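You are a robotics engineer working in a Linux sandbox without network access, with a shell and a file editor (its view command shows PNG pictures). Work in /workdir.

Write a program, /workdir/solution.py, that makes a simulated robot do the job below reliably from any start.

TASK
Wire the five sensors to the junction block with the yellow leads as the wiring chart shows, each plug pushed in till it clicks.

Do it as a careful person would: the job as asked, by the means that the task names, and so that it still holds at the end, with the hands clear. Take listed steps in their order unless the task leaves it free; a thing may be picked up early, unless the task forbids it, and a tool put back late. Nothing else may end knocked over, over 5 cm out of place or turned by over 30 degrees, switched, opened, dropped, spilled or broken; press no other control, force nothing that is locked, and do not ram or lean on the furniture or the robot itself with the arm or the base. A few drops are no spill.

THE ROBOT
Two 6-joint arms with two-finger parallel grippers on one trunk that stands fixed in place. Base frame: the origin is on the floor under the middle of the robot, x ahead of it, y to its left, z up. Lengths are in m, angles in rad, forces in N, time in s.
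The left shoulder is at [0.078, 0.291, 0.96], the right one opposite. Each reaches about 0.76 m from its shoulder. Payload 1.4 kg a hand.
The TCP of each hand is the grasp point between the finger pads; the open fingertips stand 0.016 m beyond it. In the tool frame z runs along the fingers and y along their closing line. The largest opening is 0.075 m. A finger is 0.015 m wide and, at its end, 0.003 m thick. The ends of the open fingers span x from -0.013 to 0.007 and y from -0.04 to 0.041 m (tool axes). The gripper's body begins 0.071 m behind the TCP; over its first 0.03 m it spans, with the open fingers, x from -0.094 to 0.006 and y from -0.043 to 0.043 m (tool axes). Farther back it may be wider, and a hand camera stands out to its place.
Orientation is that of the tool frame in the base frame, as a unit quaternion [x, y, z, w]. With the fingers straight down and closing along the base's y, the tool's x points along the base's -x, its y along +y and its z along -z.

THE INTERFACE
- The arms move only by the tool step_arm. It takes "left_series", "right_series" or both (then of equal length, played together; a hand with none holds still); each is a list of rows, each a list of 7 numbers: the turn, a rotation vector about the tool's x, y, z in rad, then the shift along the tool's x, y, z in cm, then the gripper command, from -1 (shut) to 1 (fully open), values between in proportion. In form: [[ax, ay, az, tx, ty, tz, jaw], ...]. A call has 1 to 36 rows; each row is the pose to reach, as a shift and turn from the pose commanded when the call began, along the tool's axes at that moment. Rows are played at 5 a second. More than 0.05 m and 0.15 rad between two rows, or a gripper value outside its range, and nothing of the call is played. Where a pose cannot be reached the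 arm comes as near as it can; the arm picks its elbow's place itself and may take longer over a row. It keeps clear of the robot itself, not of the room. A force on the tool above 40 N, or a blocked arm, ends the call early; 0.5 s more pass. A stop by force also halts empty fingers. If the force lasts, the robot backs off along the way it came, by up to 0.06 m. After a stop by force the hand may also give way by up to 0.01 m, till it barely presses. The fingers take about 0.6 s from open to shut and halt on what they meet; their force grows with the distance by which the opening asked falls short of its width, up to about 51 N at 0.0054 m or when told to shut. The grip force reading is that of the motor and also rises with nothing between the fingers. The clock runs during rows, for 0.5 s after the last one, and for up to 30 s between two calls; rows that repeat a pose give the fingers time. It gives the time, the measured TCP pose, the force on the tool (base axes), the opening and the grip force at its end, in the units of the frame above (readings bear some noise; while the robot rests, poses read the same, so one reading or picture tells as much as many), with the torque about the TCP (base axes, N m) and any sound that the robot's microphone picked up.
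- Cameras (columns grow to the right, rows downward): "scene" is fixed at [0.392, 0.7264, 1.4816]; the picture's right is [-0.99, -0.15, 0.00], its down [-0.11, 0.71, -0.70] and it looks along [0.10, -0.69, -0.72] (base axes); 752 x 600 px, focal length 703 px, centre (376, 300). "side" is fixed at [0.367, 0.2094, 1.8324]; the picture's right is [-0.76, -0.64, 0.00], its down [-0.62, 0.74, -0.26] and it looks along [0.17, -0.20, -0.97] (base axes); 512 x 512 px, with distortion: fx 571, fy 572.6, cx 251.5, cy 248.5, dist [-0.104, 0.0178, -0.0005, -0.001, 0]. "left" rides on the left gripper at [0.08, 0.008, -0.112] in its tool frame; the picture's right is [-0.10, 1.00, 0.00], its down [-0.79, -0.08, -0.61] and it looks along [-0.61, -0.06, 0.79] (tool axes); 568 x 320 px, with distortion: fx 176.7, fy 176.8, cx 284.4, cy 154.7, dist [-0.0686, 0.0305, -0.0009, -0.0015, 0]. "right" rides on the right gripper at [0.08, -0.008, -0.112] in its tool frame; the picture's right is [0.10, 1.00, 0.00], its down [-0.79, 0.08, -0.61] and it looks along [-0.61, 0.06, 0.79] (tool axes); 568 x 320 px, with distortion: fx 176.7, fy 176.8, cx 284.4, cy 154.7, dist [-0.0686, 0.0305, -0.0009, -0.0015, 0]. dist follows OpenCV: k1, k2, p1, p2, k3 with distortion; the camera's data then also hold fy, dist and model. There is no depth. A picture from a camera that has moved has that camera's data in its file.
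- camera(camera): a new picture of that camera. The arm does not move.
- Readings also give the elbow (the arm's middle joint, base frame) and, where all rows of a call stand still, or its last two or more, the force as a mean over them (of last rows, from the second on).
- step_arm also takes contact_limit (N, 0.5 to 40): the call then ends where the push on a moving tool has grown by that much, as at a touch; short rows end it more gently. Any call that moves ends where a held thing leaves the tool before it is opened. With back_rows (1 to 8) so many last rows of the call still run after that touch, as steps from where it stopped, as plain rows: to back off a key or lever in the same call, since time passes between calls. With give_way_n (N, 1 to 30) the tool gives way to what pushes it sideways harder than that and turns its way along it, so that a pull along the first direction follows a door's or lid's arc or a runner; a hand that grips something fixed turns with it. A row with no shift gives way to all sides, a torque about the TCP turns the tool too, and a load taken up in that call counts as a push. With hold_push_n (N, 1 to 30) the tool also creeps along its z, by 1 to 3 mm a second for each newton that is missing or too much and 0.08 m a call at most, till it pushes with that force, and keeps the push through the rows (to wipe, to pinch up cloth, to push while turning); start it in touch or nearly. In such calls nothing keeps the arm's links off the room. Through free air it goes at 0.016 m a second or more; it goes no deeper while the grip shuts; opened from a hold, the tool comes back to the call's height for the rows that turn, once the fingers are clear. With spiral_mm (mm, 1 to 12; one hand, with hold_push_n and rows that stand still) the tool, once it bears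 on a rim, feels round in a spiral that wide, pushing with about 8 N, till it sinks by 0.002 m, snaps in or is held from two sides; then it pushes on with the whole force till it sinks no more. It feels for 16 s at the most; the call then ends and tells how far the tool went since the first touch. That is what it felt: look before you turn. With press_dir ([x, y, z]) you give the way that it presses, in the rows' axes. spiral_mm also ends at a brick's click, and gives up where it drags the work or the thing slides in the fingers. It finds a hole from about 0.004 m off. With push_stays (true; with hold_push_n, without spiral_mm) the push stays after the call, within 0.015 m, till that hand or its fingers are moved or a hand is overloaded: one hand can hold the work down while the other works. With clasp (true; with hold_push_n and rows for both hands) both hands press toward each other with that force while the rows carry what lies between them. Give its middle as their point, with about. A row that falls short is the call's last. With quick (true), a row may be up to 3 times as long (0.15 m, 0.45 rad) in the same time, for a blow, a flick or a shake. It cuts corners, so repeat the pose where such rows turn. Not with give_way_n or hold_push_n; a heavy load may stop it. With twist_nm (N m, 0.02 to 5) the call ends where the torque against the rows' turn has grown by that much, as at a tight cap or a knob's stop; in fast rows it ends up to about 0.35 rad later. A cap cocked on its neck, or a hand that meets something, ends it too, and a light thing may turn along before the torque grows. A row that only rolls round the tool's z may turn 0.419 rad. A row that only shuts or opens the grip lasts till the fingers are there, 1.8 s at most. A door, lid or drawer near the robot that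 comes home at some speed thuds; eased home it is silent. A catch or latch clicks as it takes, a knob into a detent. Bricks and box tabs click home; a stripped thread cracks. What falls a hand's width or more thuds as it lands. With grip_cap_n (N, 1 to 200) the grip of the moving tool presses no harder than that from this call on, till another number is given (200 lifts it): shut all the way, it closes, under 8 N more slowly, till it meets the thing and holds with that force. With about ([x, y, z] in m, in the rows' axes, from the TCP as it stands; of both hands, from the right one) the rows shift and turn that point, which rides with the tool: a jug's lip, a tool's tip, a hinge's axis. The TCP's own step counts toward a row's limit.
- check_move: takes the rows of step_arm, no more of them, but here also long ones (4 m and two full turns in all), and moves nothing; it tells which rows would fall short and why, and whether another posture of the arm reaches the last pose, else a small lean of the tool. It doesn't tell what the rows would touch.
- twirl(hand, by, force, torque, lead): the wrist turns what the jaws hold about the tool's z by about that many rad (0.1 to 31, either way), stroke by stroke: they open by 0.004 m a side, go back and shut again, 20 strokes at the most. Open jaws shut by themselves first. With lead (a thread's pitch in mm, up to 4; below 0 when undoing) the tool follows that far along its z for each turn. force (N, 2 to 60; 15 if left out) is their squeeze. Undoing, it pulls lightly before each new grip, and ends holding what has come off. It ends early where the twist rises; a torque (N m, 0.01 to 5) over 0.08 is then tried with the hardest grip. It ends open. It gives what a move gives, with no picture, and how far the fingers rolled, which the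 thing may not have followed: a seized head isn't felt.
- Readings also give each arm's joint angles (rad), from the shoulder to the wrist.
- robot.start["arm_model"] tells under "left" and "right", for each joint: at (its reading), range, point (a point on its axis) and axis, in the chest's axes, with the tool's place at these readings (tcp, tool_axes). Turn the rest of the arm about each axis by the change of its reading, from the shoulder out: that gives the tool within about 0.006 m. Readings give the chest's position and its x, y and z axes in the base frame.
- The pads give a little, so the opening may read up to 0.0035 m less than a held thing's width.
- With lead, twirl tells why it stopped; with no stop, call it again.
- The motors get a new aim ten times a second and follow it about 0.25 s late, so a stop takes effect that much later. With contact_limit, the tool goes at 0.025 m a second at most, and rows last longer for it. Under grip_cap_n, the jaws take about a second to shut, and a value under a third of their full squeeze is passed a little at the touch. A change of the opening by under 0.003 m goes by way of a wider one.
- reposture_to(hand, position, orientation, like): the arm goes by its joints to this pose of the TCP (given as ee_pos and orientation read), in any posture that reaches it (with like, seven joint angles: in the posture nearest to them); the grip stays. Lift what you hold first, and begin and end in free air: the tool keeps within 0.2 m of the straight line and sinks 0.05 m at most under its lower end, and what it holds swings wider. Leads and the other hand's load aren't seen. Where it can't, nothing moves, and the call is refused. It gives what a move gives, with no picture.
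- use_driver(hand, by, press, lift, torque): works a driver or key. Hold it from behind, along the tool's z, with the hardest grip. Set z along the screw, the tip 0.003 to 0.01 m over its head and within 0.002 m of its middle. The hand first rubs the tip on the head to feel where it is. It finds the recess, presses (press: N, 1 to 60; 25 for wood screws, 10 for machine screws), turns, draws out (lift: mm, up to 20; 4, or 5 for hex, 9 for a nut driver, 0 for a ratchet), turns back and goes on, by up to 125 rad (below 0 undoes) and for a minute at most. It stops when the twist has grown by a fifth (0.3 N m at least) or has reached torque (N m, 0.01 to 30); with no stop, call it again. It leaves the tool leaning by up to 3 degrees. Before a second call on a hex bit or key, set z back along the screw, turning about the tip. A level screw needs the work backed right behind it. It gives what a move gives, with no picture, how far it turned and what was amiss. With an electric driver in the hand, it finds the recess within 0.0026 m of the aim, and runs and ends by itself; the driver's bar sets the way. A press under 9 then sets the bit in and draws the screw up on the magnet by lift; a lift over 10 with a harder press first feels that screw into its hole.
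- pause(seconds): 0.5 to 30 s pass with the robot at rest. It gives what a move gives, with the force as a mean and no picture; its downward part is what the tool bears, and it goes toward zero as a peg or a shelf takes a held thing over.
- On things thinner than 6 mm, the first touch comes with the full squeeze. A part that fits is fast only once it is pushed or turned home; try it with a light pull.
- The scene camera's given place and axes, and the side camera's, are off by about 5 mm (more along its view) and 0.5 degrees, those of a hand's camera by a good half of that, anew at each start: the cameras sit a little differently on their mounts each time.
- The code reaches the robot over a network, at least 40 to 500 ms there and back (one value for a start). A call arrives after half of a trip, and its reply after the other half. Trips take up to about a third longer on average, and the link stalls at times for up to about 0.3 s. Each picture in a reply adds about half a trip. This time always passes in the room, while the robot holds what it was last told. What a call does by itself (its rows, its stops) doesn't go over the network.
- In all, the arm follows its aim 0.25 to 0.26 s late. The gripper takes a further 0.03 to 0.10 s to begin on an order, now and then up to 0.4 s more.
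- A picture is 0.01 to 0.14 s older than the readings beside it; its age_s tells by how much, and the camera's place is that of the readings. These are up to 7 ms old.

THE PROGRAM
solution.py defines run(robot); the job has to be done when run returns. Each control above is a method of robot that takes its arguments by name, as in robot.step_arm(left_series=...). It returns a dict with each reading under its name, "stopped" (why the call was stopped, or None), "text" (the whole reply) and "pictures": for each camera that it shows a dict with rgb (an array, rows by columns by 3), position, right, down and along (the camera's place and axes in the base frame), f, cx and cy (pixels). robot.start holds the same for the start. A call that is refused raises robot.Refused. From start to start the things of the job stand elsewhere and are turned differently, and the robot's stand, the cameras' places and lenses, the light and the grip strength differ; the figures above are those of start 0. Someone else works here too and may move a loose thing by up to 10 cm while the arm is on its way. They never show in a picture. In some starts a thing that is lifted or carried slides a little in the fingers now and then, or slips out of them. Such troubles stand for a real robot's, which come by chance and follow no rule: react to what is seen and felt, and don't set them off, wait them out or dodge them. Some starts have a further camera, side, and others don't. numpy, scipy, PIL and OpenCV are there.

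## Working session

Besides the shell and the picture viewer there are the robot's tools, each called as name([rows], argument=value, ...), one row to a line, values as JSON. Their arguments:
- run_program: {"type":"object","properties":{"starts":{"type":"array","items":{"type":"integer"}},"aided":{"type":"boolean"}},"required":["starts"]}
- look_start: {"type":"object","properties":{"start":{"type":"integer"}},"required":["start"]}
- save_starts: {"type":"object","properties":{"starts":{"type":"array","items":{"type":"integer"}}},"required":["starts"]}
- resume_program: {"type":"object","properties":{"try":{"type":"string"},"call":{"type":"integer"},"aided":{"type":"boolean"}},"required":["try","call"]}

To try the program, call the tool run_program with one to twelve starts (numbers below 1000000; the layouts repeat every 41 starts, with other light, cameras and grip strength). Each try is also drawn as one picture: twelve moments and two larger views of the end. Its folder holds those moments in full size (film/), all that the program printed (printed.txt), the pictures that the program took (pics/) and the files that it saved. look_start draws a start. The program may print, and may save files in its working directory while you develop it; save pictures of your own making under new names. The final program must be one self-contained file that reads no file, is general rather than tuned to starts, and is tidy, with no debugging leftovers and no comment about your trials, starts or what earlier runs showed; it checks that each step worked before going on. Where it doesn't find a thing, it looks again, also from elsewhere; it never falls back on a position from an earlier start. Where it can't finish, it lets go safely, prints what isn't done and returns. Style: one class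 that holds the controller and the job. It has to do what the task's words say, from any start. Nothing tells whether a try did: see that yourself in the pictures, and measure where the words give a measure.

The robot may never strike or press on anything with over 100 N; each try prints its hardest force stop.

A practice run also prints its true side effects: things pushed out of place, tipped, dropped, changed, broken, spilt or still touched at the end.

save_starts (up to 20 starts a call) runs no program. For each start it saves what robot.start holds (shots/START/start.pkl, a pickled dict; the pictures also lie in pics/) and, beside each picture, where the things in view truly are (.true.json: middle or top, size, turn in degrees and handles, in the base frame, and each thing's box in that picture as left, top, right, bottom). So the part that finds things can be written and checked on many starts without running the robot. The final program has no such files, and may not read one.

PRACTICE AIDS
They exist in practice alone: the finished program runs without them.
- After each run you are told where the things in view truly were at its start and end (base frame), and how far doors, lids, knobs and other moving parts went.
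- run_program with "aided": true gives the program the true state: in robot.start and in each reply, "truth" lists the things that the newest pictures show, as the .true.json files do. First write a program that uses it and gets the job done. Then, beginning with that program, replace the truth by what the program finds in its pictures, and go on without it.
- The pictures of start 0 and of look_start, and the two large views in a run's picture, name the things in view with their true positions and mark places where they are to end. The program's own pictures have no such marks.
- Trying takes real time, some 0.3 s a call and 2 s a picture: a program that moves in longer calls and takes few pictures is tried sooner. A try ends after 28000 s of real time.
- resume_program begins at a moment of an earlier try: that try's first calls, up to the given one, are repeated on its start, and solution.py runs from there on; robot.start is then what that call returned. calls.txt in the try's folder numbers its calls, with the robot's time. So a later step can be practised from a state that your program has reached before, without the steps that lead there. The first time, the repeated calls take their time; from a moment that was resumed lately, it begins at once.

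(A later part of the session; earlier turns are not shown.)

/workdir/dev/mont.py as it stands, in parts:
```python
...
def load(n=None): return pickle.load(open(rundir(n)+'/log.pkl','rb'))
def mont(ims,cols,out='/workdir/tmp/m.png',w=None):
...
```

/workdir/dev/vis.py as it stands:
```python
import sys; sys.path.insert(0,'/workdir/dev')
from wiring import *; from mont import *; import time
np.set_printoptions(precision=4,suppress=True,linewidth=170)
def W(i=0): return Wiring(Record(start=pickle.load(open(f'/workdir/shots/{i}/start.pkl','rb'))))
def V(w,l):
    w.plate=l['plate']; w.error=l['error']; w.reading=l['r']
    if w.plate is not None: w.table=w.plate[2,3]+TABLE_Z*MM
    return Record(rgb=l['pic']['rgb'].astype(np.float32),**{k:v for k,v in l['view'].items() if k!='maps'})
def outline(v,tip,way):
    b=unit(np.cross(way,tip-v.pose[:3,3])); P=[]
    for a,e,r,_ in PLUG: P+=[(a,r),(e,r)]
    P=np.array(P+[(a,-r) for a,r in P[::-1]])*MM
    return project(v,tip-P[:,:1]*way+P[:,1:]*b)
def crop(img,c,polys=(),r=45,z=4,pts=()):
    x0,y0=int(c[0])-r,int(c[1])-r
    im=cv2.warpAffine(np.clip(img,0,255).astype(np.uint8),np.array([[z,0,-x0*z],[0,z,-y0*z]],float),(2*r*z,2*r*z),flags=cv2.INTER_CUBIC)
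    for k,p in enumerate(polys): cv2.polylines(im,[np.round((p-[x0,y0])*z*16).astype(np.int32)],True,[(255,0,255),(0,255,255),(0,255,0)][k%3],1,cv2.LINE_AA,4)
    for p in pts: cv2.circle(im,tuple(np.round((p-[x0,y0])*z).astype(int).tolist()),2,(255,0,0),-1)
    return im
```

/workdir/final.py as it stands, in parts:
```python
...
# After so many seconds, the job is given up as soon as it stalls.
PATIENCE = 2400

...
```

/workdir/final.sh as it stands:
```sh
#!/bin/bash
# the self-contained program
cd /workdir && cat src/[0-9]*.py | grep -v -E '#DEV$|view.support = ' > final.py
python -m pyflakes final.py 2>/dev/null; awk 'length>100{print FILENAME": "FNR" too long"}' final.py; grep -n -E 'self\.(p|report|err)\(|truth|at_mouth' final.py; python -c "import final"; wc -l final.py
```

run_program(starts=[627,628,629,630,631,632,633,634,635,636])

```text
start 627: the program ran to its end; ended at 1159 s after 740 calls; force stops 0; side effects: none; picture: runs/069_start627/film.png
truly, at the start (base frame, m): sensor lead middle [0.321, 0.075, 0.743]; sensor plug middle [0.32, 0.352, 0.747], turned 1.0 degrees; sensor plug middle [0.323, -0.203, 0.747], turned 1.0 degrees; sensor lead middle [0.386, 0.045, 0.743]; sensor plug middle [0.386, 0.322, 0.747], turned 6.0 degrees; sensor plug middle [0.379, -0.232, 0.747], turned 1.0 degrees; sensor lead middle [0.403, 0.217, 0.743]; sensor plug middle [0.373, 0.493, 0.747], turned 9.0 degrees; sensor plug middle [0.435, -0.058, 0.747], turned -82.0 degrees; sensor lead middle [0.437, 0.139, 0.743]; sensor plug middle [0.458, 0.415, 0.747], turned -4.0 degrees; sensor plug middle [0.416, -0.138, 0.747], turned 0.0 degrees; sensor lead middle [0.526, 0.046, 0.743]; sensor plug middle [0.49, 0.321, 0.747], turned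 8.0 degrees; sensor plug middle [0.562, -0.229, 0.747], turned 8.0 degrees; wiring chart middle [0.655, 0.17, 0.873], turned -81.0 degrees
truly, at the end (base frame, m): sensor lead middle [0.33, 0.058, 0.816]; sensor plug middle [0.264, 0.056, 0.785], turned -9.0 degrees; sensor plug middle [0.266, -0.045, 0.793], turned -22.0 degrees; sensor lead middle [0.328, 0.218, 0.794]; sensor plug middle [0.266, 0.305, 0.793], turned -169.0 degrees; sensor plug middle [0.264, 0.225, 0.785], turned -168.0 degrees; sensor lead middle [0.342, 0.237, 0.803]; sensor plug middle [0.267, 0.375, 0.793], turned -57.0 degrees; sensor plug middle [0.264, 0.098, 0.785], turned -112.0 degrees; sensor lead middle [0.206, -0.017, 0.883]; sensor plug middle [0.265, 0.14, 0.785], turned -147.0 degrees; sensor plug middle [0.266, -0.135, 0.793], turned 124.0 degrees; sensor lead middle [0.33, 0.287, 0.817]; sensor plug middle [0.267, 0.445, 0.793], turned -90.0 degrees; sensor plug middle [0.264, 0.181, 0.786], turned -125.0 degrees; guide bush middle [0.247, -0.498, 0.753], turned 180.0 degrees
All five sensors are wired.

start 628: the program ran to its end; ended at 1114 s after 725 calls; force stops 0; side effects: none; picture: runs/069_start628/film.png
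truly, at the start (base frame, m): sensor lead middle [0.544, -0.013, 0.743]; sensor plug middle [0.539, 0.265, 0.747], turned 2.0 degrees; sensor plug middle [0.549, -0.29, 0.747], turned 1.0 degrees; sensor lead middle [0.57, -0.168, 0.743]; sensor plug middle [0.587, 0.109, 0.747], turned -3.0 degrees; sensor plug middle [0.552, -0.445, 0.747], turned -3.0 degrees; sensor lead middle [0.616, -0.001, 0.743]; sensor plug middle [0.615, 0.276, 0.747], turned 7.0 degrees; sensor plug middle [0.599, -0.277, 0.747], turned -8.0 degrees; sensor lead middle [0.644, -0.108, 0.743]; sensor plug middle [0.677, 0.167, 0.747], turned -96.0 degrees; sensor plug middle [0.612, -0.383, 0.747], turned -14.0 degrees; sensor lead middle [0.67, 0.073, 0.743]; sensor plug middle [0.644, 0.348, 0.747], turned -7.0 degrees; sensor plug middle [0.687, -0.203, 0.747], turned -10.0 degrees; foot bush middle [0.447, -0.608, 0.755], turned 180.0 degrees
truly, at the end (base frame, m): sensor lead middle [0.545, -0.164, 0.796]; sensor plug middle [0.464, -0.144, 0.785], turned -11.0 degrees; sensor plug middle [0.466, -0.245, 0.793], turned -45.0 degrees; sensor lead middle [0.524, 0.014, 0.797]; sensor plug middle [0.466, 0.105, 0.793], turned 179.0 degrees; sensor plug middle [0.464, 0.024, 0.785], turned 179.0 degrees; sensor lead middle [0.539, 0.025, 0.791]; sensor plug middle [0.467, 0.175, 0.793], turned -46.0 degrees; sensor plug middle [0.464, -0.102, 0.785], turned -180.0 degrees; sensor lead middle [0.514, -0.151, 0.818]; sensor plug middle [0.463, -0.061, 0.785], turned 21.0 degrees; sensor plug middle [0.466, -0.335, 0.793], turned 0.0 degrees; sensor lead middle [0.544, 0.099, 0.856]; sensor plug middle [0.466, 0.245, 0.793], turned -135.0 degrees; sensor plug middle [0.464, -0.018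, 0.785], turned -135.0 degrees; pump cover middle [0.15, 0.765, 0.747], turned -5.0 degrees
All five sensors are wired.

start 629: the program ran to its end; ended at 1099 s after 795 calls; force stops 0; side effects: none; picture: runs/069_start629/film.png
truly, at the start (base frame, m): sensor lead middle [0.501, 0.113, 0.744]; sensor plug middle [0.491, 0.389, 0.747], turned -4.0 degrees; sensor plug middle [0.514, -0.163, 0.747], turned -36.0 degrees; sensor lead middle [0.503, 0.017, 0.744]; sensor plug middle [0.52, 0.293, 0.747], turned 2.0 degrees; sensor plug middle [0.497, -0.26, 0.747], turned 8.0 degrees; sensor lead middle [0.512, 0.091, 0.744]; sensor plug middle [0.563, 0.363, 0.747], turned 38.0 degrees; sensor plug middle [0.464, -0.182, 0.747], turned -4.0 degrees; sensor lead middle [0.639, -0.052, 0.743]; sensor plug middle [0.667, 0.224, 0.747], turned 4.0 degrees; sensor plug middle [0.603, -0.327, 0.747], turned -3.0 degrees; sensor lead middle [0.705, 0.064, 0.743]; sensor plug middle [0.678, 0.34, 0.747], turned 10.0 degrees; sensor plug middle [0.732, -0.212, 0.747], turned 10.0 degrees; foot bush middle [0.397, -0.508, 0.755], turned 180.0 degrees
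truly, at the end (base frame, m): sensor lead middle [0.47, 0.119, 0.814]; sensor plug middle [0.416, 0.205, 0.793], turned -135.0 degrees; sensor plug middle [0.414, 0.125, 0.785], turned 178.0 degrees; sensor lead middle [0.49, 0.132, 0.793]; sensor plug middle [0.416, 0.275, 0.793], turned -45.0 degrees; sensor plug middle [0.414, -0.002, 0.785], turned -180.0 degrees; sensor lead middle [0.481, -0.032, 0.799]; sensor plug middle [0.414, -0.044, 0.785], turned 0.0 degrees; sensor plug middle [0.416, -0.145, 0.793], turned 0.0 degrees; sensor lead middle [0.483, -0.062, 0.81]; sensor plug middle [0.415, 0.04, 0.785], turned -46.0 degrees; sensor plug middle [0.417, -0.235, 0.793], turned -45.0 degrees; sensor lead middle [0.491, 0.215, 0.881]; sensor plug middle [0.416, 0.345, 0.793], turned -135.0 degrees; sensor plug middle [0.415, 0.082, 0.786], turned -90.0 degrees
All five sensors are wired.

start 630: the program ran to its end; ended at 2284 s after 1352 calls; force stops 0; side effects: none; picture: runs/069_start630/film.png
truly, at the start (base frame, m): sensor lead middle [0.475, 0.039, 0.744]; sensor plug middle [0.49, 0.315, 0.747], turned -95.0 degrees; sensor plug middle [0.469, -0.237, 0.747], turned -1.0 degrees; sensor lead middle [0.515, 0.101, 0.743]; sensor plug middle [0.471, 0.374, 0.747], turned 9.0 degrees; sensor plug middle [0.559, -0.172, 0.747], turned 10.0 degrees; sensor lead middle [0.493, 0.113, 0.745]; sensor plug middle [0.532, 0.387, 0.747], turned -3.0 degrees; sensor plug middle [0.464, -0.161, 0.747], turned -96.0 degrees; sensor lead middle [0.632, -0.133, 0.743]; sensor plug middle [0.635, 0.144, 0.747], turned -5.0 degrees; sensor plug middle [0.633, -0.409, 0.747], turned -7.0 degrees; sensor lead middle [0.674, -0.059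, 0.745]; sensor plug middle [0.731, 0.211, 0.747], turned -7.0 degrees; sensor plug middle [0.605, -0.328, 0.747], turned -108.0 degrees; foot bush middle [0.397, -0.558, 0.755], turned 180.0 degrees
truly, at the end (base frame, m): sensor lead middle [0.462, -0.095, 0.783]; sensor plug middle [0.414, -0.095, 0.785], turned 1.0 degrees; sensor plug middle [0.416, -0.195, 0.793], turned 0.0 degrees; sensor lead middle [0.493, 0.068, 0.804]; sensor plug middle [0.417, 0.225, 0.793], turned -44.0 degrees; sensor plug middle [0.415, -0.052, 0.785], turned 180.0 degrees; sensor lead middle [0.498, -0.124, 0.809]; sensor plug middle [0.415, -0.01, 0.785], turned 0.0 degrees; sensor plug middle [0.417, -0.285, 0.795], turned -49.0 degrees; sensor lead middle [0.475, 0.056, 0.808]; sensor plug middle [0.417, 0.155, 0.793], turned -44.0 degrees; sensor plug middle [0.414, 0.074, 0.785], turned -136.0 degrees; sensor lead middle [0.472, 0.158, 0.825]; sensor plug middle [0.417, 0.295, 0.793], turned -88.0 degrees; sensor plug middle [0.415, 0.032, 0.785], turned 45.0 degrees; pump cover middle [0.1, 0.815, 0.747], turned -5.0 degrees
All five sensors are wired.

start 631: the program ran to its end; ended at 1098 s after 666 calls; force stops 0; side effects: none; picture: runs/069_start631/film.png
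truly, at the start (base frame, m): sensor lead middle [0.475, 0.154, 0.743]; sensor plug middle [0.465, 0.43, 0.747], turned 10.0 degrees; sensor plug middle [0.538, -0.111, 0.747], turned 32.0 degrees; sensor lead middle [0.456, -0.057, 0.743]; sensor plug middle [0.415, 0.218, 0.747], turned 23.0 degrees; sensor plug middle [0.505, -0.33, 0.747], turned 22.0 degrees; sensor lead middle [0.485, 0.026, 0.745]; sensor plug middle [0.537, 0.296, 0.747], turned -20.0 degrees; sensor plug middle [0.422, -0.242, 0.747], turned 1.0 degrees; sensor lead middle [0.627, 0.126, 0.743]; sensor plug middle [0.583, 0.397, 0.747], turned 16.0 degrees; sensor plug middle [0.666, -0.147, 0.747], turned 13.0 degrees; sensor lead middle [0.574, 0.193, 0.743]; sensor plug middle [0.529, 0.466, 0.747], turned 8.0 degrees; sensor plug middle [0.623, -0.08, 0.747], turned 10.0 degrees; foot bush middle [0.347, -0.458, 0.755], turned 180.0 degrees
truly, at the end (base frame, m): sensor lead middle [0.449, 0.183, 0.845]; sensor plug middle [0.366, 0.325, 0.793], turned -33.0 degrees; sensor plug middle [0.364, 0.048, 0.785], turned 180.0 degrees; sensor lead middle [0.421, 0.154, 0.796]; sensor plug middle [0.366, 0.255, 0.793], turned 90.0 degrees; sensor plug middle [0.364, 0.174, 0.785], turned -156.0 degrees; sensor lead middle [0.435, 0.007, 0.807]; sensor plug middle [0.364, 0.006, 0.785], turned 2.0 degrees; sensor plug middle [0.366, -0.095, 0.793], turned -23.0 degrees; sensor lead middle [0.445, 0.252, 0.867]; sensor plug middle [0.366, 0.395, 0.793], turned -90.0 degrees; sensor plug middle [0.365, 0.132, 0.786], turned -179.0 degrees; sensor lead middle [0.449, -0.03, 0.844]; sensor plug middle [0.364, 0.09, 0.785], turned 0.0 degrees; sensor plug middle [0.366, -0.185, 0.793],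 turned -112.0 degrees; foot bush middle [0.347, -0.503, 0.755], turned 180.0 degrees
All five sensors are wired.

start 632: the program ran to its end; ended at 1964 s after 983 calls; force stops 0; side effects: none; picture: runs/069_start632/film.png
truly, at the start (base frame, m): sensor lead middle [0.365, 0.17, 0.743]; sensor plug middle [0.378, 0.446, 0.747], turned 51.0 degrees; sensor plug middle [0.362, -0.106, 0.747], turned 5.0 degrees; sensor lead middle [0.38, 0.084, 0.743]; sensor plug middle [0.39, 0.36, 0.747], turned -7.0 degrees; sensor plug middle [0.384, -0.193, 0.747], turned -3.0 degrees; sensor lead middle [0.438, 0.162, 0.743]; sensor plug middle [0.453, 0.438, 0.747], turned -3.0 degrees; sensor plug middle [0.424, -0.115, 0.747], turned 3.0 degrees; sensor lead middle [0.407, 0.082, 0.747]; sensor plug middle [0.464, 0.353, 0.747], turned 173.0 degrees; sensor plug middle [0.337, -0.184, 0.747], turned -10.0 degrees; sensor lead middle [0.532, -0.006, 0.743]; sensor plug middle [0.487, 0.268, 0.747], turned 12.0 degrees; sensor plug middle [0.583, -0.278, 0.747], turned 12.0 degrees; spacer sleeve middle [0.292, -0.458, 0.767], turned 180.0 degrees
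truly, at the end (base frame, m): sensor lead middle [0.337, 0.194, 0.791]; sensor plug middle [0.266, 0.325, 0.793], turned -79.0 degrees; sensor plug middle [0.263, 0.048, 0.785], turned -122.0 degrees; sensor lead middle [0.333, -0.078, 0.8]; sensor plug middle [0.264, 0.006, 0.785], turned -68.0 degrees; sensor plug middle [0.266, -0.095, 0.793], turned 68.0 degrees; sensor lead middle [0.304, -0.063, 0.824]; sensor plug middle [0.264, 0.089, 0.785], turned -167.0 degrees; sensor plug middle [0.266, -0.185, 0.793], turned -145.0 degrees; sensor lead middle [0.279, 0.198, 0.82]; sensor plug middle [0.266, 0.395, 0.793], turned 146.0 degrees; sensor plug middle [0.263, 0.132, 0.785], turned 101.0 degrees; sensor lead middle [0.354, 0.216, 0.81]; sensor plug middle [0.266, 0.255, 0.793], turned -136.0 degrees; sensor plug middle [0.264, 0.174, 0.785], turned -113.0 degrees; foot bush middle [0.247, -0.503, 0.755], turned 180.0 degrees
All five sensors are wired.

start 633: the program ran to its end; ended at 1727 s after 1077 calls; force stops 0; side effects: none; picture: runs/069_start633/film.png
truly, at the start (base frame, m): sensor lead middle [0.446, 0.021, 0.743]; sensor plug middle [0.455, 0.298, 0.747], turned -3.0 degrees; sensor plug middle [0.439, -0.256, 0.747], turned -2.0 degrees; sensor lead middle [0.449, 0.052, 0.744]; sensor plug middle [0.397, 0.324, 0.747], turned -93.0 degrees; sensor plug middle [0.519, -0.214, 0.747], turned -71.0 degrees; sensor lead middle [0.564, -0.13, 0.745]; sensor plug middle [0.503, 0.139, 0.747], turned -164.0 degrees; sensor plug middle [0.61, -0.403, 0.747], turned 11.0 degrees; sensor lead middle [0.518, -0.15, 0.744]; sensor plug middle [0.556, 0.123, 0.747], turned -116.0 degrees; sensor plug middle [0.472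, -0.422, 0.747], turned -12.0 degrees; sensor lead middle [0.541, 0.028, 0.744]; sensor plug middle [0.524, 0.304, 0.747], turned -1.0 degrees; sensor plug middle [0.551, -0.249, 0.747], turned -169.0 degrees; wiring chart middle [0.759, -0.116, 0.873], turned -95.0 degrees
truly, at the end (base frame, m): sensor lead middle [0.429, 0.06, 0.799]; sensor plug middle [0.366, 0.105, 0.793], turned -133.0 degrees; sensor plug middle [0.364, 0.024, 0.785], turned -179.0 degrees; sensor lead middle [0.366, -0.004, 0.797]; sensor plug middle [0.366, 0.175, 0.793], turned 0.0 degrees; sensor plug middle [0.364, -0.102, 0.785], turned 179.0 degrees; sensor lead middle [0.421, 0.075, 0.792]; sensor plug middle [0.367, 0.245, 0.794], turned -56.0 degrees; sensor plug middle [0.364, -0.018, 0.785], turned 43.0 degrees; sensor lead middle [0.441, -0.174, 0.803]; sensor plug middle [0.364, -0.144, 0.785], turned 0.0 degrees; sensor plug middle [0.366, -0.245, 0.793], turned -128.0 degrees; sensor lead middle [0.439, -0.178, 0.789]; sensor plug middle [0.364, -0.06, 0.785], turned -10.0 degrees; sensor plug middle [0.366, -0.335, 0.793], turned -44.0 degrees; foot bush middle [0.347, -0.608, 0.755], turned 180.0 degrees
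All five sensors are wired.

start 634: the program ran to its end; ended at 1859 s after 1138 calls; force stops 0; side effects: none; picture: runs/069_start634/film.png
truly, at the start (base frame, m): sensor lead middle [0.392, -0.011, 0.745]; sensor plug middle [0.375, 0.264, 0.747], turned -177.0 degrees; sensor plug middle [0.393, -0.288, 0.747], turned -3.0 degrees; sensor lead middle [0.401, 0.063, 0.745]; sensor plug middle [0.396, 0.34, 0.747], turned -175.0 degrees; sensor plug middle [0.383, -0.213, 0.747], turned -13.0 degrees; sensor lead middle [0.466, 0.097, 0.743]; sensor plug middle [0.436, 0.372, 0.747], turned 7.0 degrees; sensor plug middle [0.496, -0.179, 0.747], turned 7.0 degrees; sensor lead middle [0.424, -0.032, 0.743]; sensor plug middle [0.41, 0.245, 0.747], turned 6.0 degrees; sensor plug middle [0.438, -0.309, 0.747], turned 4.0 degrees; sensor lead middle [0.594, 0.073, 0.744]; sensor plug middle [0.642, 0.346, 0.747], turned -12.0 degrees; sensor plug middle [0.547, -0.2, 0.747], turned 171.0 degrees; wiring chart middle [0.678, 0.006, 0.873], turned -92.0 degrees
truly, at the end (base frame, m): sensor lead middle [0.367, 0.109, 0.797]; sensor plug middle [0.316, 0.225, 0.793], turned -134.0 degrees; sensor plug middle [0.313, -0.052, 0.785], turned -135.0 degrees; sensor lead middle [0.38, 0.166, 0.794]; sensor plug middle [0.316, 0.295, 0.793], turned 0.0 degrees; sensor plug middle [0.315, 0.032, 0.785], turned -146.0 degrees; sensor lead middle [0.399, -0.145, 0.836]; sensor plug middle [0.314, -0.01, 0.785], turned -79.0 degrees; sensor plug middle [0.316, -0.285, 0.793], turned -45.0 degrees; sensor lead middle [0.384, -0.091, 0.813]; sensor plug middle [0.314, -0.094, 0.785], turned 11.0 degrees; sensor plug middle [0.316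, -0.195, 0.793], turned -35.0 degrees; sensor lead middle [0.389, 0.154, 0.801]; sensor plug middle [0.317, 0.155, 0.793], turned -50.0 degrees; sensor plug middle [0.314, 0.074, 0.785], turned 68.0 degrees; foot bush middle [0.297, -0.558, 0.755], turned 180.0 degrees
All five sensors are wired.

start 635: the program ran to its end; ended at 1157 s after 811 calls; force stops 0; side effects: none; picture: runs/069_start635/film.png
truly, at the start (base frame, m): sensor lead middle [0.329, 0.132, 0.743]; sensor plug middle [0.323, 0.409, 0.747], turned 1.0 degrees; sensor plug middle [0.334, -0.145, 0.747], turned 4.0 degrees; sensor lead middle [0.362, 0.048, 0.743]; sensor plug middle [0.372, 0.324, 0.747], turned -1.0 degrees; sensor plug middle [0.344, -0.229, 0.747], turned 2.0 degrees; sensor lead middle [0.451, 0.128, 0.743]; sensor plug middle [0.413, 0.402, 0.747], turned 0.0 degrees; sensor plug middle [0.491, -0.145, 0.747], turned 5.0 degrees; sensor lead middle [0.363, -0.112, 0.745]; sensor plug middle [0.315, 0.16, 0.747], turned 10.0 degrees; sensor plug middle [0.376, -0.388, 0.747], turned -177.0 degrees; sensor lead middle [0.469, 0.015, 0.744]; sensor plug middle [0.505, 0.286, 0.747], turned 75.0 degrees; sensor plug middle [0.411, -0.254, 0.747], turned -15.0 degrees; wiring chart middle [0.64, 0.018, 0.873], turned -93.0 degrees
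truly, at the end (base frame, m): sensor lead middle [0.301, -0.04, 0.793]; sensor plug middle [0.264, -0.044, 0.785], turned -69.0 degrees; sensor plug middle [0.266, -0.145, 0.793], turned 80.0 degrees; sensor lead middle [0.341, 0.152, 0.795]; sensor plug middle [0.266, 0.275, 0.793], turned -22.0 degrees; sensor plug middle [0.265, -0.002, 0.785], turned -100.0 degrees; sensor lead middle [0.343, 0.185, 0.817]; sensor plug middle [0.266, 0.345, 0.793], turned -113.0 degrees; sensor plug middle [0.264, 0.081, 0.785], turned -101.0 degrees; sensor lead middle [0.316, 0.111, 0.792]; sensor plug middle [0.267, 0.205, 0.794], turned 134.0 degrees; sensor plug middle [0.264, 0.124, 0.785], turned -156.0 degrees; sensor lead middle [0.315, -0.045, 0.822]; sensor plug middle [0.264, 0.04, 0.785], turned -56.0 degrees; sensor plug middle [0.266, -0.235, 0.793], turned 24.0 degrees; foot bush middle [0.247, -0.553, 0.755], turned 180.0 degrees
All five sensors are wired.

start 636: the program ran to its end; ended at 1096 s after 672 calls; force stops 0; side effects: none; picture: runs/069_start636/film.png
truly, at the start (base frame, m): sensor lead middle [0.334, 0.169, 0.743]; sensor plug middle [0.335, 0.446, 0.747], turned 1.0 degrees; sensor plug middle [0.333, -0.108, 0.747], turned 0.0 degrees; sensor lead middle [0.369, 0.002, 0.743]; sensor plug middle [0.367, 0.279, 0.747], turned 1.0 degrees; sensor plug middle [0.372, -0.275, 0.747], turned 1.0 degrees; sensor lead middle [0.431, 0.241, 0.744]; sensor plug middle [0.449, 0.517, 0.747], turned -4.0 degrees; sensor plug middle [0.414, -0.036, 0.747], turned 5.0 degrees; sensor lead middle [0.501, 0.082, 0.743]; sensor plug middle [0.473, 0.357, 0.747], turned 7.0 degrees; sensor plug middle [0.544, -0.192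, 0.747], turned 11.0 degrees; sensor lead middle [0.441, 0.259, 0.743]; sensor plug middle [0.402, 0.531, 0.747], turned 19.0 degrees; sensor plug middle [0.423, -0.012, 0.758], turned 39.0 degrees; spacer sleeve middle [0.292, -0.408, 0.767], turned 180.0 degrees
truly, at the end (base frame, m): sensor lead middle [0.338, 0.042, 0.801]; sensor plug middle [0.264, 0.056, 0.785], turned -23.0 degrees; sensor plug middle [0.267, -0.045, 0.793], turned -33.0 degrees; sensor lead middle [0.314, 0.208, 0.811]; sensor plug middle [0.266, 0.305, 0.793], turned -56.0 degrees; sensor plug middle [0.264, 0.224, 0.785], turned 157.0 degrees; sensor lead middle [0.324, 0.037, 0.813]; sensor plug middle [0.264, 0.139, 0.785], turned 136.0 degrees; sensor plug middle [0.266, -0.134, 0.793], turned -157.0 degrees; sensor lead middle [0.343, 0.316, 0.87]; sensor plug middle [0.266, 0.445, 0.793], turned -101.0 degrees; sensor plug middle [0.264, 0.182, 0.785], turned -111.0 degrees; sensor lead middle [0.349, 0.233, 0.805]; sensor plug middle [0.267, 0.375, 0.793], turned -11.0 degrees; sensor plug middle [0.264, 0.098, 0.785], turned 179.0 degrees; guide bush middle [0.247, -0.498, 0.753], turned 180.0 degrees
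All five sensors are wired.
```

```bash
cd /workdir; ls runs/069_start630; head -5 runs/069_start630/calls.txt | cut -c1-200; for s in $(seq 627 636); do f=runs/069_start$s/calls.txt; echo $s snap $(grep -c snap $f) pop $(grep -c pop $f) thud $(grep -c thud $f) other $(grep -ciE "slip|left the|stopped|leaves" $f); done; cut -d' ' -f2- runs/069_start630/calls.txt | sed 's/[0-9.-]//g' | sort | uniq -c | sort -rn | head; ls runs/069_start630/pics | tail -8; cat runs/069_start630/printed.txt
```

```text
calls.txt
film
film.png
pics
printed.txt
solution.py
1 1.4 s reposture_to
2 4.9 s step_arm
3 5.1 s camera
4 6.1 s reposture_to
5 9.6 s step_arm
627 snap 0 pop 0 thud 0 other 0
628 snap 0 pop 0 thud 0 other 0
629 snap 0 pop 0 thud 0 other 0
630 snap 0 pop 0 thud 0 other 0
631 snap 0 pop 0 thud 0 other 0
632 snap 0 pop 0 thud 0 other 0
633 snap 0 pop 0 thud 0 other 0
634 snap 0 pop 0 thud 0 other 0
635 snap 0 pop 0 thud 0 other 0
636 snap 0 pop 0 thud 0 other 0
   1121  s step_arm
    229  s camera
      2  s reposture_to
962_right.json
962_right.png
964_right.json
964_right.png
967_left.json
967_left.png
970_left.json
970_left.png
All five sensors are wired.
```

View /workdir/runs/069_start630/film.png

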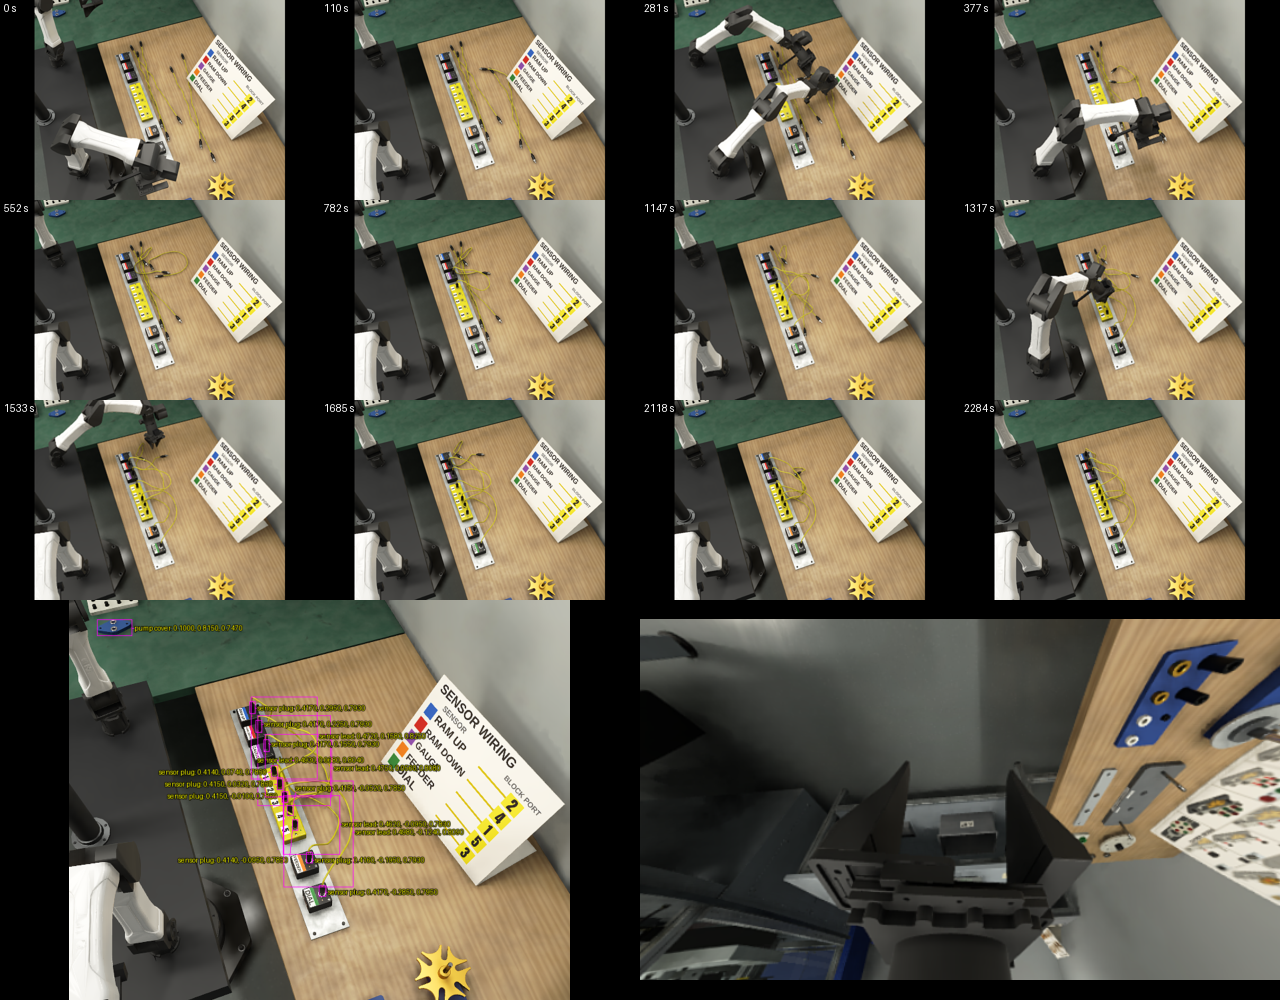

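```bash
cd /workdir && cat > t76.py <<'EOF'
import sys,glob,json,re; sys.path.insert(0,'dev')
from vis import *
d='runs/069_start630/pics/'
fs=sorted(glob.glob(d+'*_scene.png')+glob.glob(d+'*_side.png'),key=lambda f:int(f.split('/')[-1].split('_')[0]))
print([f.split('/')[-1][:-4] for f in fs][-40:])
print(glob.glob(d+'*scene.json')[:3], glob.glob(d+'*side.json')[:3])
EOF
python t76.py
python - <<'EOF'
import sys,glob,pickle,os,numpy as np,collections
C=collections.Counter(); ex=[]
fs=[f for f in sorted(glob.glob('/workdir/runs/0[345]*/log.pkl'))]
import time; t0=time.time()
for f in fs[::-1]:
    o=f.replace('log.pkl','out.txt')
    if not os.path.exists(o) or ' err [' not in open(o).read(): continue
    if time.time()-t0>60: break
    try: L=pickle.load(open(f,'rb'))
    except Exception as e: continue
    seen={}
    for l in L:
        if l.get('truth') and l['cam'] in('scene','side') and l['plate'] is not None:
            for t in l['truth']:
                c=t['centre']
                if t['name']=='sensor plug' and abs(c[0]-l['plate'][0,3])<0.015 and 0.784<c[2]<0.802 and (t['tilt']<12 or t['tilt']>168):
                    y=round((c[1]-l['plate'][1,3])*100); base=0.785 if abs(y)<11 else 0.793
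                    seen.setdefault(y,[]).append((l['tag'].split()[0],round((c[2]-base)*1000,1)))
    for y,v in seen.items():
        C[v[-1][1]]+=1
        if max(x[1] for x in v)>0.9: ex.append((f.split('/')[-2],y,[x for k,x in enumerate(v) if k==0 or abs(x[1]-v[k-1][1])>0.25]))
print(sorted(C.items()))
for e in ex: print(e)
EOF
```

```text
['071_scene', '087_scene', '099_scene', '111_scene', '123_scene', '135_scene', '147_scene', '158_scene', '169_scene', '180_scene', '193_scene', '195_scene', '197_scene', '199_scene', '201_scene', '210_scene', '211_scene', '212_scene', '224_scene', '298_scene', '330_scene', '349_scene', '398_scene', '462_scene', '539_scene', '610_scene', '675_scene', '752_scene', '821_scene', '899_scene', '955_scene', '1010_scene', '1030_scene', '1088_scene', '1173_scene', '1215_scene', '1281_scene', '1306_scene', '1349_scene', '1403_scene']
['runs/069_start630/pics/675_scene.json', 'runs/069_start630/pics/197_scene.json', 'runs/069_start630/pics/955_scene.json'] ['runs/069_start630/pics/009_side.json', 'runs/069_start630/pics/000_side.json']
[(0.0, 147), (1.0, 37), (2.0, 5), (3.0, 1)]
('052_start24', 8, [('101', 0.0), ('373', 1.0)])
('052_start24', 16, [('153', 0.0), ('283', 2.0), ('320', 3.0)])
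('052_start23', 8, [('111', 1.0), ('1428', 0.0)])
('052_start23', 7, [('474', 1.0)])
('052_start23', -9, [('474', 0.0), ('1061', 1.0), ('1193', 0.0)])
('052_start23', 3, [('1018', 1.0), ('1693', 0.0)])
('052_start19', -8, [('921', 1.0)])
('037_start9', 8, [('99', 1.0)])
('037_start9', 16, [('145', 1.0)])
('037_start9', -9, [('191', 0.0), ('239', 1.0), ('467', 0.0)])
('037_start9', 30, [('565', 1.0)])
('037_start7', 16, [('123', 1.0)])
('037_start6', 8, [('85', 0.0), ('914', 1.0)])
('037_start6', 16, [('199', 0.0), ('613', 2.0)])
('037_start6', -8, [('282', 1.0), ('613', 0.0)])
('037_start6', -19, [('334', 1.0)])
('037_start6', -4, [('383', 0.0), ('464', 1.0)])
('037_start6', 23, [('442', 0.0), ('552', 1.0)])
('037_start6', 0, [('718', 1.0)])
('037_start6', -28, [('764', 1.0)])
('037_start5', -18, [('216', 1.0)])
('037_start5', 0, [('402', 0.0), ('547', 1.0)])
('037_start5', -27, [('494', 1.0)])
('037_start4', 17, [('185', 0.0), ('874', 2.0)])
('037_start4', -18, [('278', 1.0)])
('037_start4', -4, [('330', 1.0)])
('037_start4', 0, [('429', 1.0)])
('037_start3', 24, [('332', 1.0)])
('037_start3', 0, [('376', 1.0)])
('037_start19', 17, [('431', 1.0)])
('037_start19', -18, [('539', 0.0), ('661', 1.0)])
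('037_start19', -4, [('661', 1.0)])
('037_start19', 24, [('760', 1.0)])
('037_start19', 0, [('811', 1.0)])
('037_start18', -18, [('235', 1.0)])
('037_start18', -27, [('635', 1.0)])
('037_start14', -18, [('215', 0.0), ('241', 1.0), ('506', 2.0)])
('037_start14', 24, [('980', 1.0)])
('037_start14', 0, [('1045', 1.0)])
('037_start13', 17, [('129', 1.0)])
('037_start13', 24, [('332', 1.0)])
('037_start13', -27, [('447', 0.0), ('468', 2.0)])
('037_start11', 17, [('137', 1.0)])
('037_start11', -8, [('185', 1.0)])
('037_start11', 24, [('352', 1.0)])
('037_start11', -27, [('455', 1.0)])
('037_start11', 5, [('585', 1.0)])
('037_start0', 5, [('493', 2.0)])
```

```bash
cd /workdir && cat > t76.py <<'EOF'
import sys,glob,json,re; sys.path.insert(0,'dev')
from vis import *
d='runs/069_start630/pics/'
fs=sorted(glob.glob(d+'*_scene.png'),key=lambda f:int(f.split('/')[-1].split('_')[0]))[-12:]
j=json.load(open(fs[0][:-3]+'json'))
p=np.array([0.417,-0.285,0.795])-j['position']; z=p@j['along']
c=(j['cx']+j['f']*(p@j['right'])/z, j['cy']+j['f']*(p@j['down'])/z)
mont([lab(crop(cv2.imread(f)[...,::-1],c,r=26,z=5),f.split('/')[-1][:-10]) for f in fs],6)
for s in range(627,637):
    n=sorted(int(f.split('/')[-1].split('_')[0]) for f in glob.glob(f'runs/069_start{s}/pics/*_scene.png'))
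    print(s,np.diff(n).tolist())
EOF
python t76.py
```

```text
627 [9, 45, 1, 53, 63, 34, 65, 67, 59, 60, 47, 68, 52, 65, 48, 58]
628 [8, 26, 1, 53, 72, 63, 64, 65, 79, 32, 66, 72, 34, 62, 76]
629 [8, 26, 2, 57, 70, 58, 76, 72, 81, 37, 22, 69, 58, 62, 63, 79]
630 [8, 27, 16, 1, 1, 18, 16, 12, 12, 12, 12, 12, 11, 11, 11, 13, 2, 2, 2, 2, 9, 1, 1, 12, 74, 32, 19, 49, 64, 77, 71, 65, 77, 69, 78, 56, 55, 20, 58, 85, 42, 66, 25, 43, 54]
631 [8, 27, 1, 60, 63, 70, 59, 62, 77, 56, 22, 56, 33, 61, 60]
632 [9, 43, 20, 2, 2, 2, 9, 1, 1, 1, 55, 62, 48, 101, 77, 53, 34, 17, 32, 90, 60, 59, 67, 44, 29, 51, 71]
633 [8, 27, 1, 65, 61, 57, 64, 7, 67, 79, 67, 79, 51, 65, 56, 21, 31, 24, 62, 239]
634 [9, 29, 23, 18, 13, 13, 13, 13, 13, 13, 13, 13, 14, 3, 3, 3, 11, 9, 2, 2, 2, 58, 61, 47, 53, 70, 23, 65, 73, 65, 61, 61, 117, 56, 151]
635 [9, 51, 2, 57, 67, 69, 168, 69, 90, 55, 73, 70, 77]
636 [8, 54, 2, 57, 59, 35, 85, 58, 62, 72, 50, 74, 49, 56]
```

View /workdir/tmp/m.png

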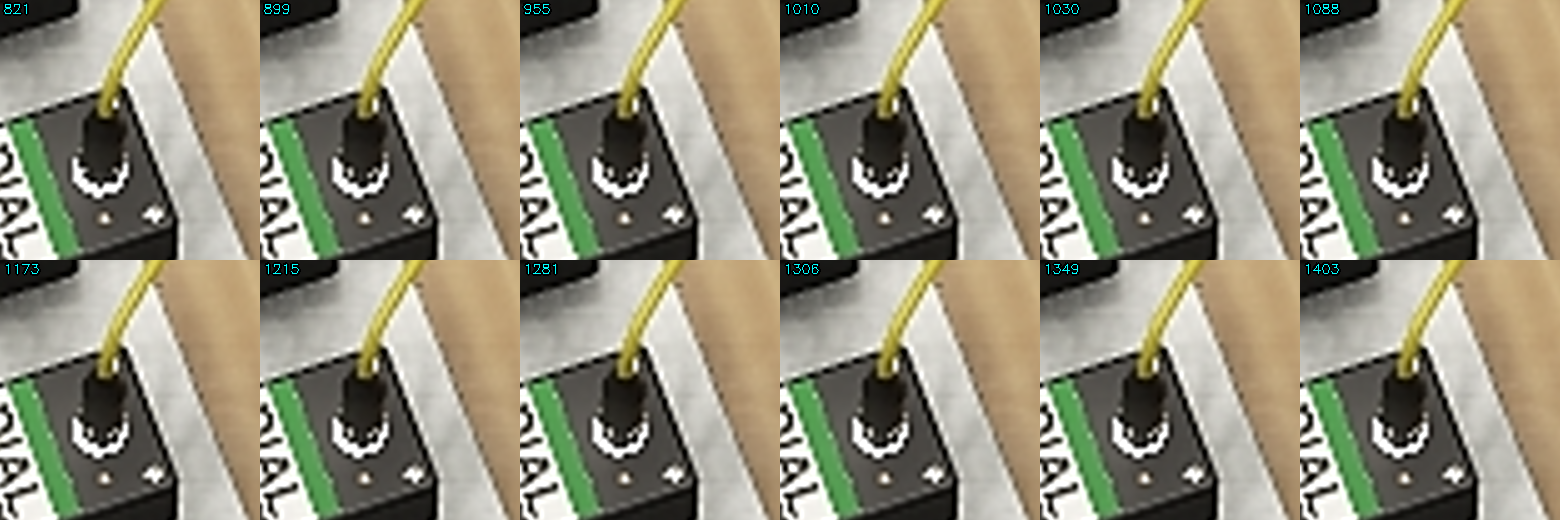

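```bash
cd /workdir && sed -i 's/^PATIENCE = 2400$/PATIENCE = 9000/' src/00_head.py && ./final.sh && cp final.py solution.py && diff runs/069_start630/solution.py solution.py; cd /tmp && python -c "
import importlib.util
s=importlib.util.spec_from_file_location('s','/workdir/solution.py'); m=importlib.util.module_from_spec(s); s.loader.exec_module(m); print(m.run, m.PATIENCE)"; grep -c "^class " /workdir/solution.py; grep -n "print(" /workdir/solution.py
```

```text
2343 final.py
71c71
< PATIENCE = 2400
---
> PATIENCE = 9000
<function run at 0x7fc16dd01120> 9000
1
2330:                print(f"Could not make out {missing}.")
2335:            print(f"The robot refused a move: {refusal}")
2339:        print(f"Not plugged in: {', '.join(left)}." if left else "All five sensors are wired.")
```

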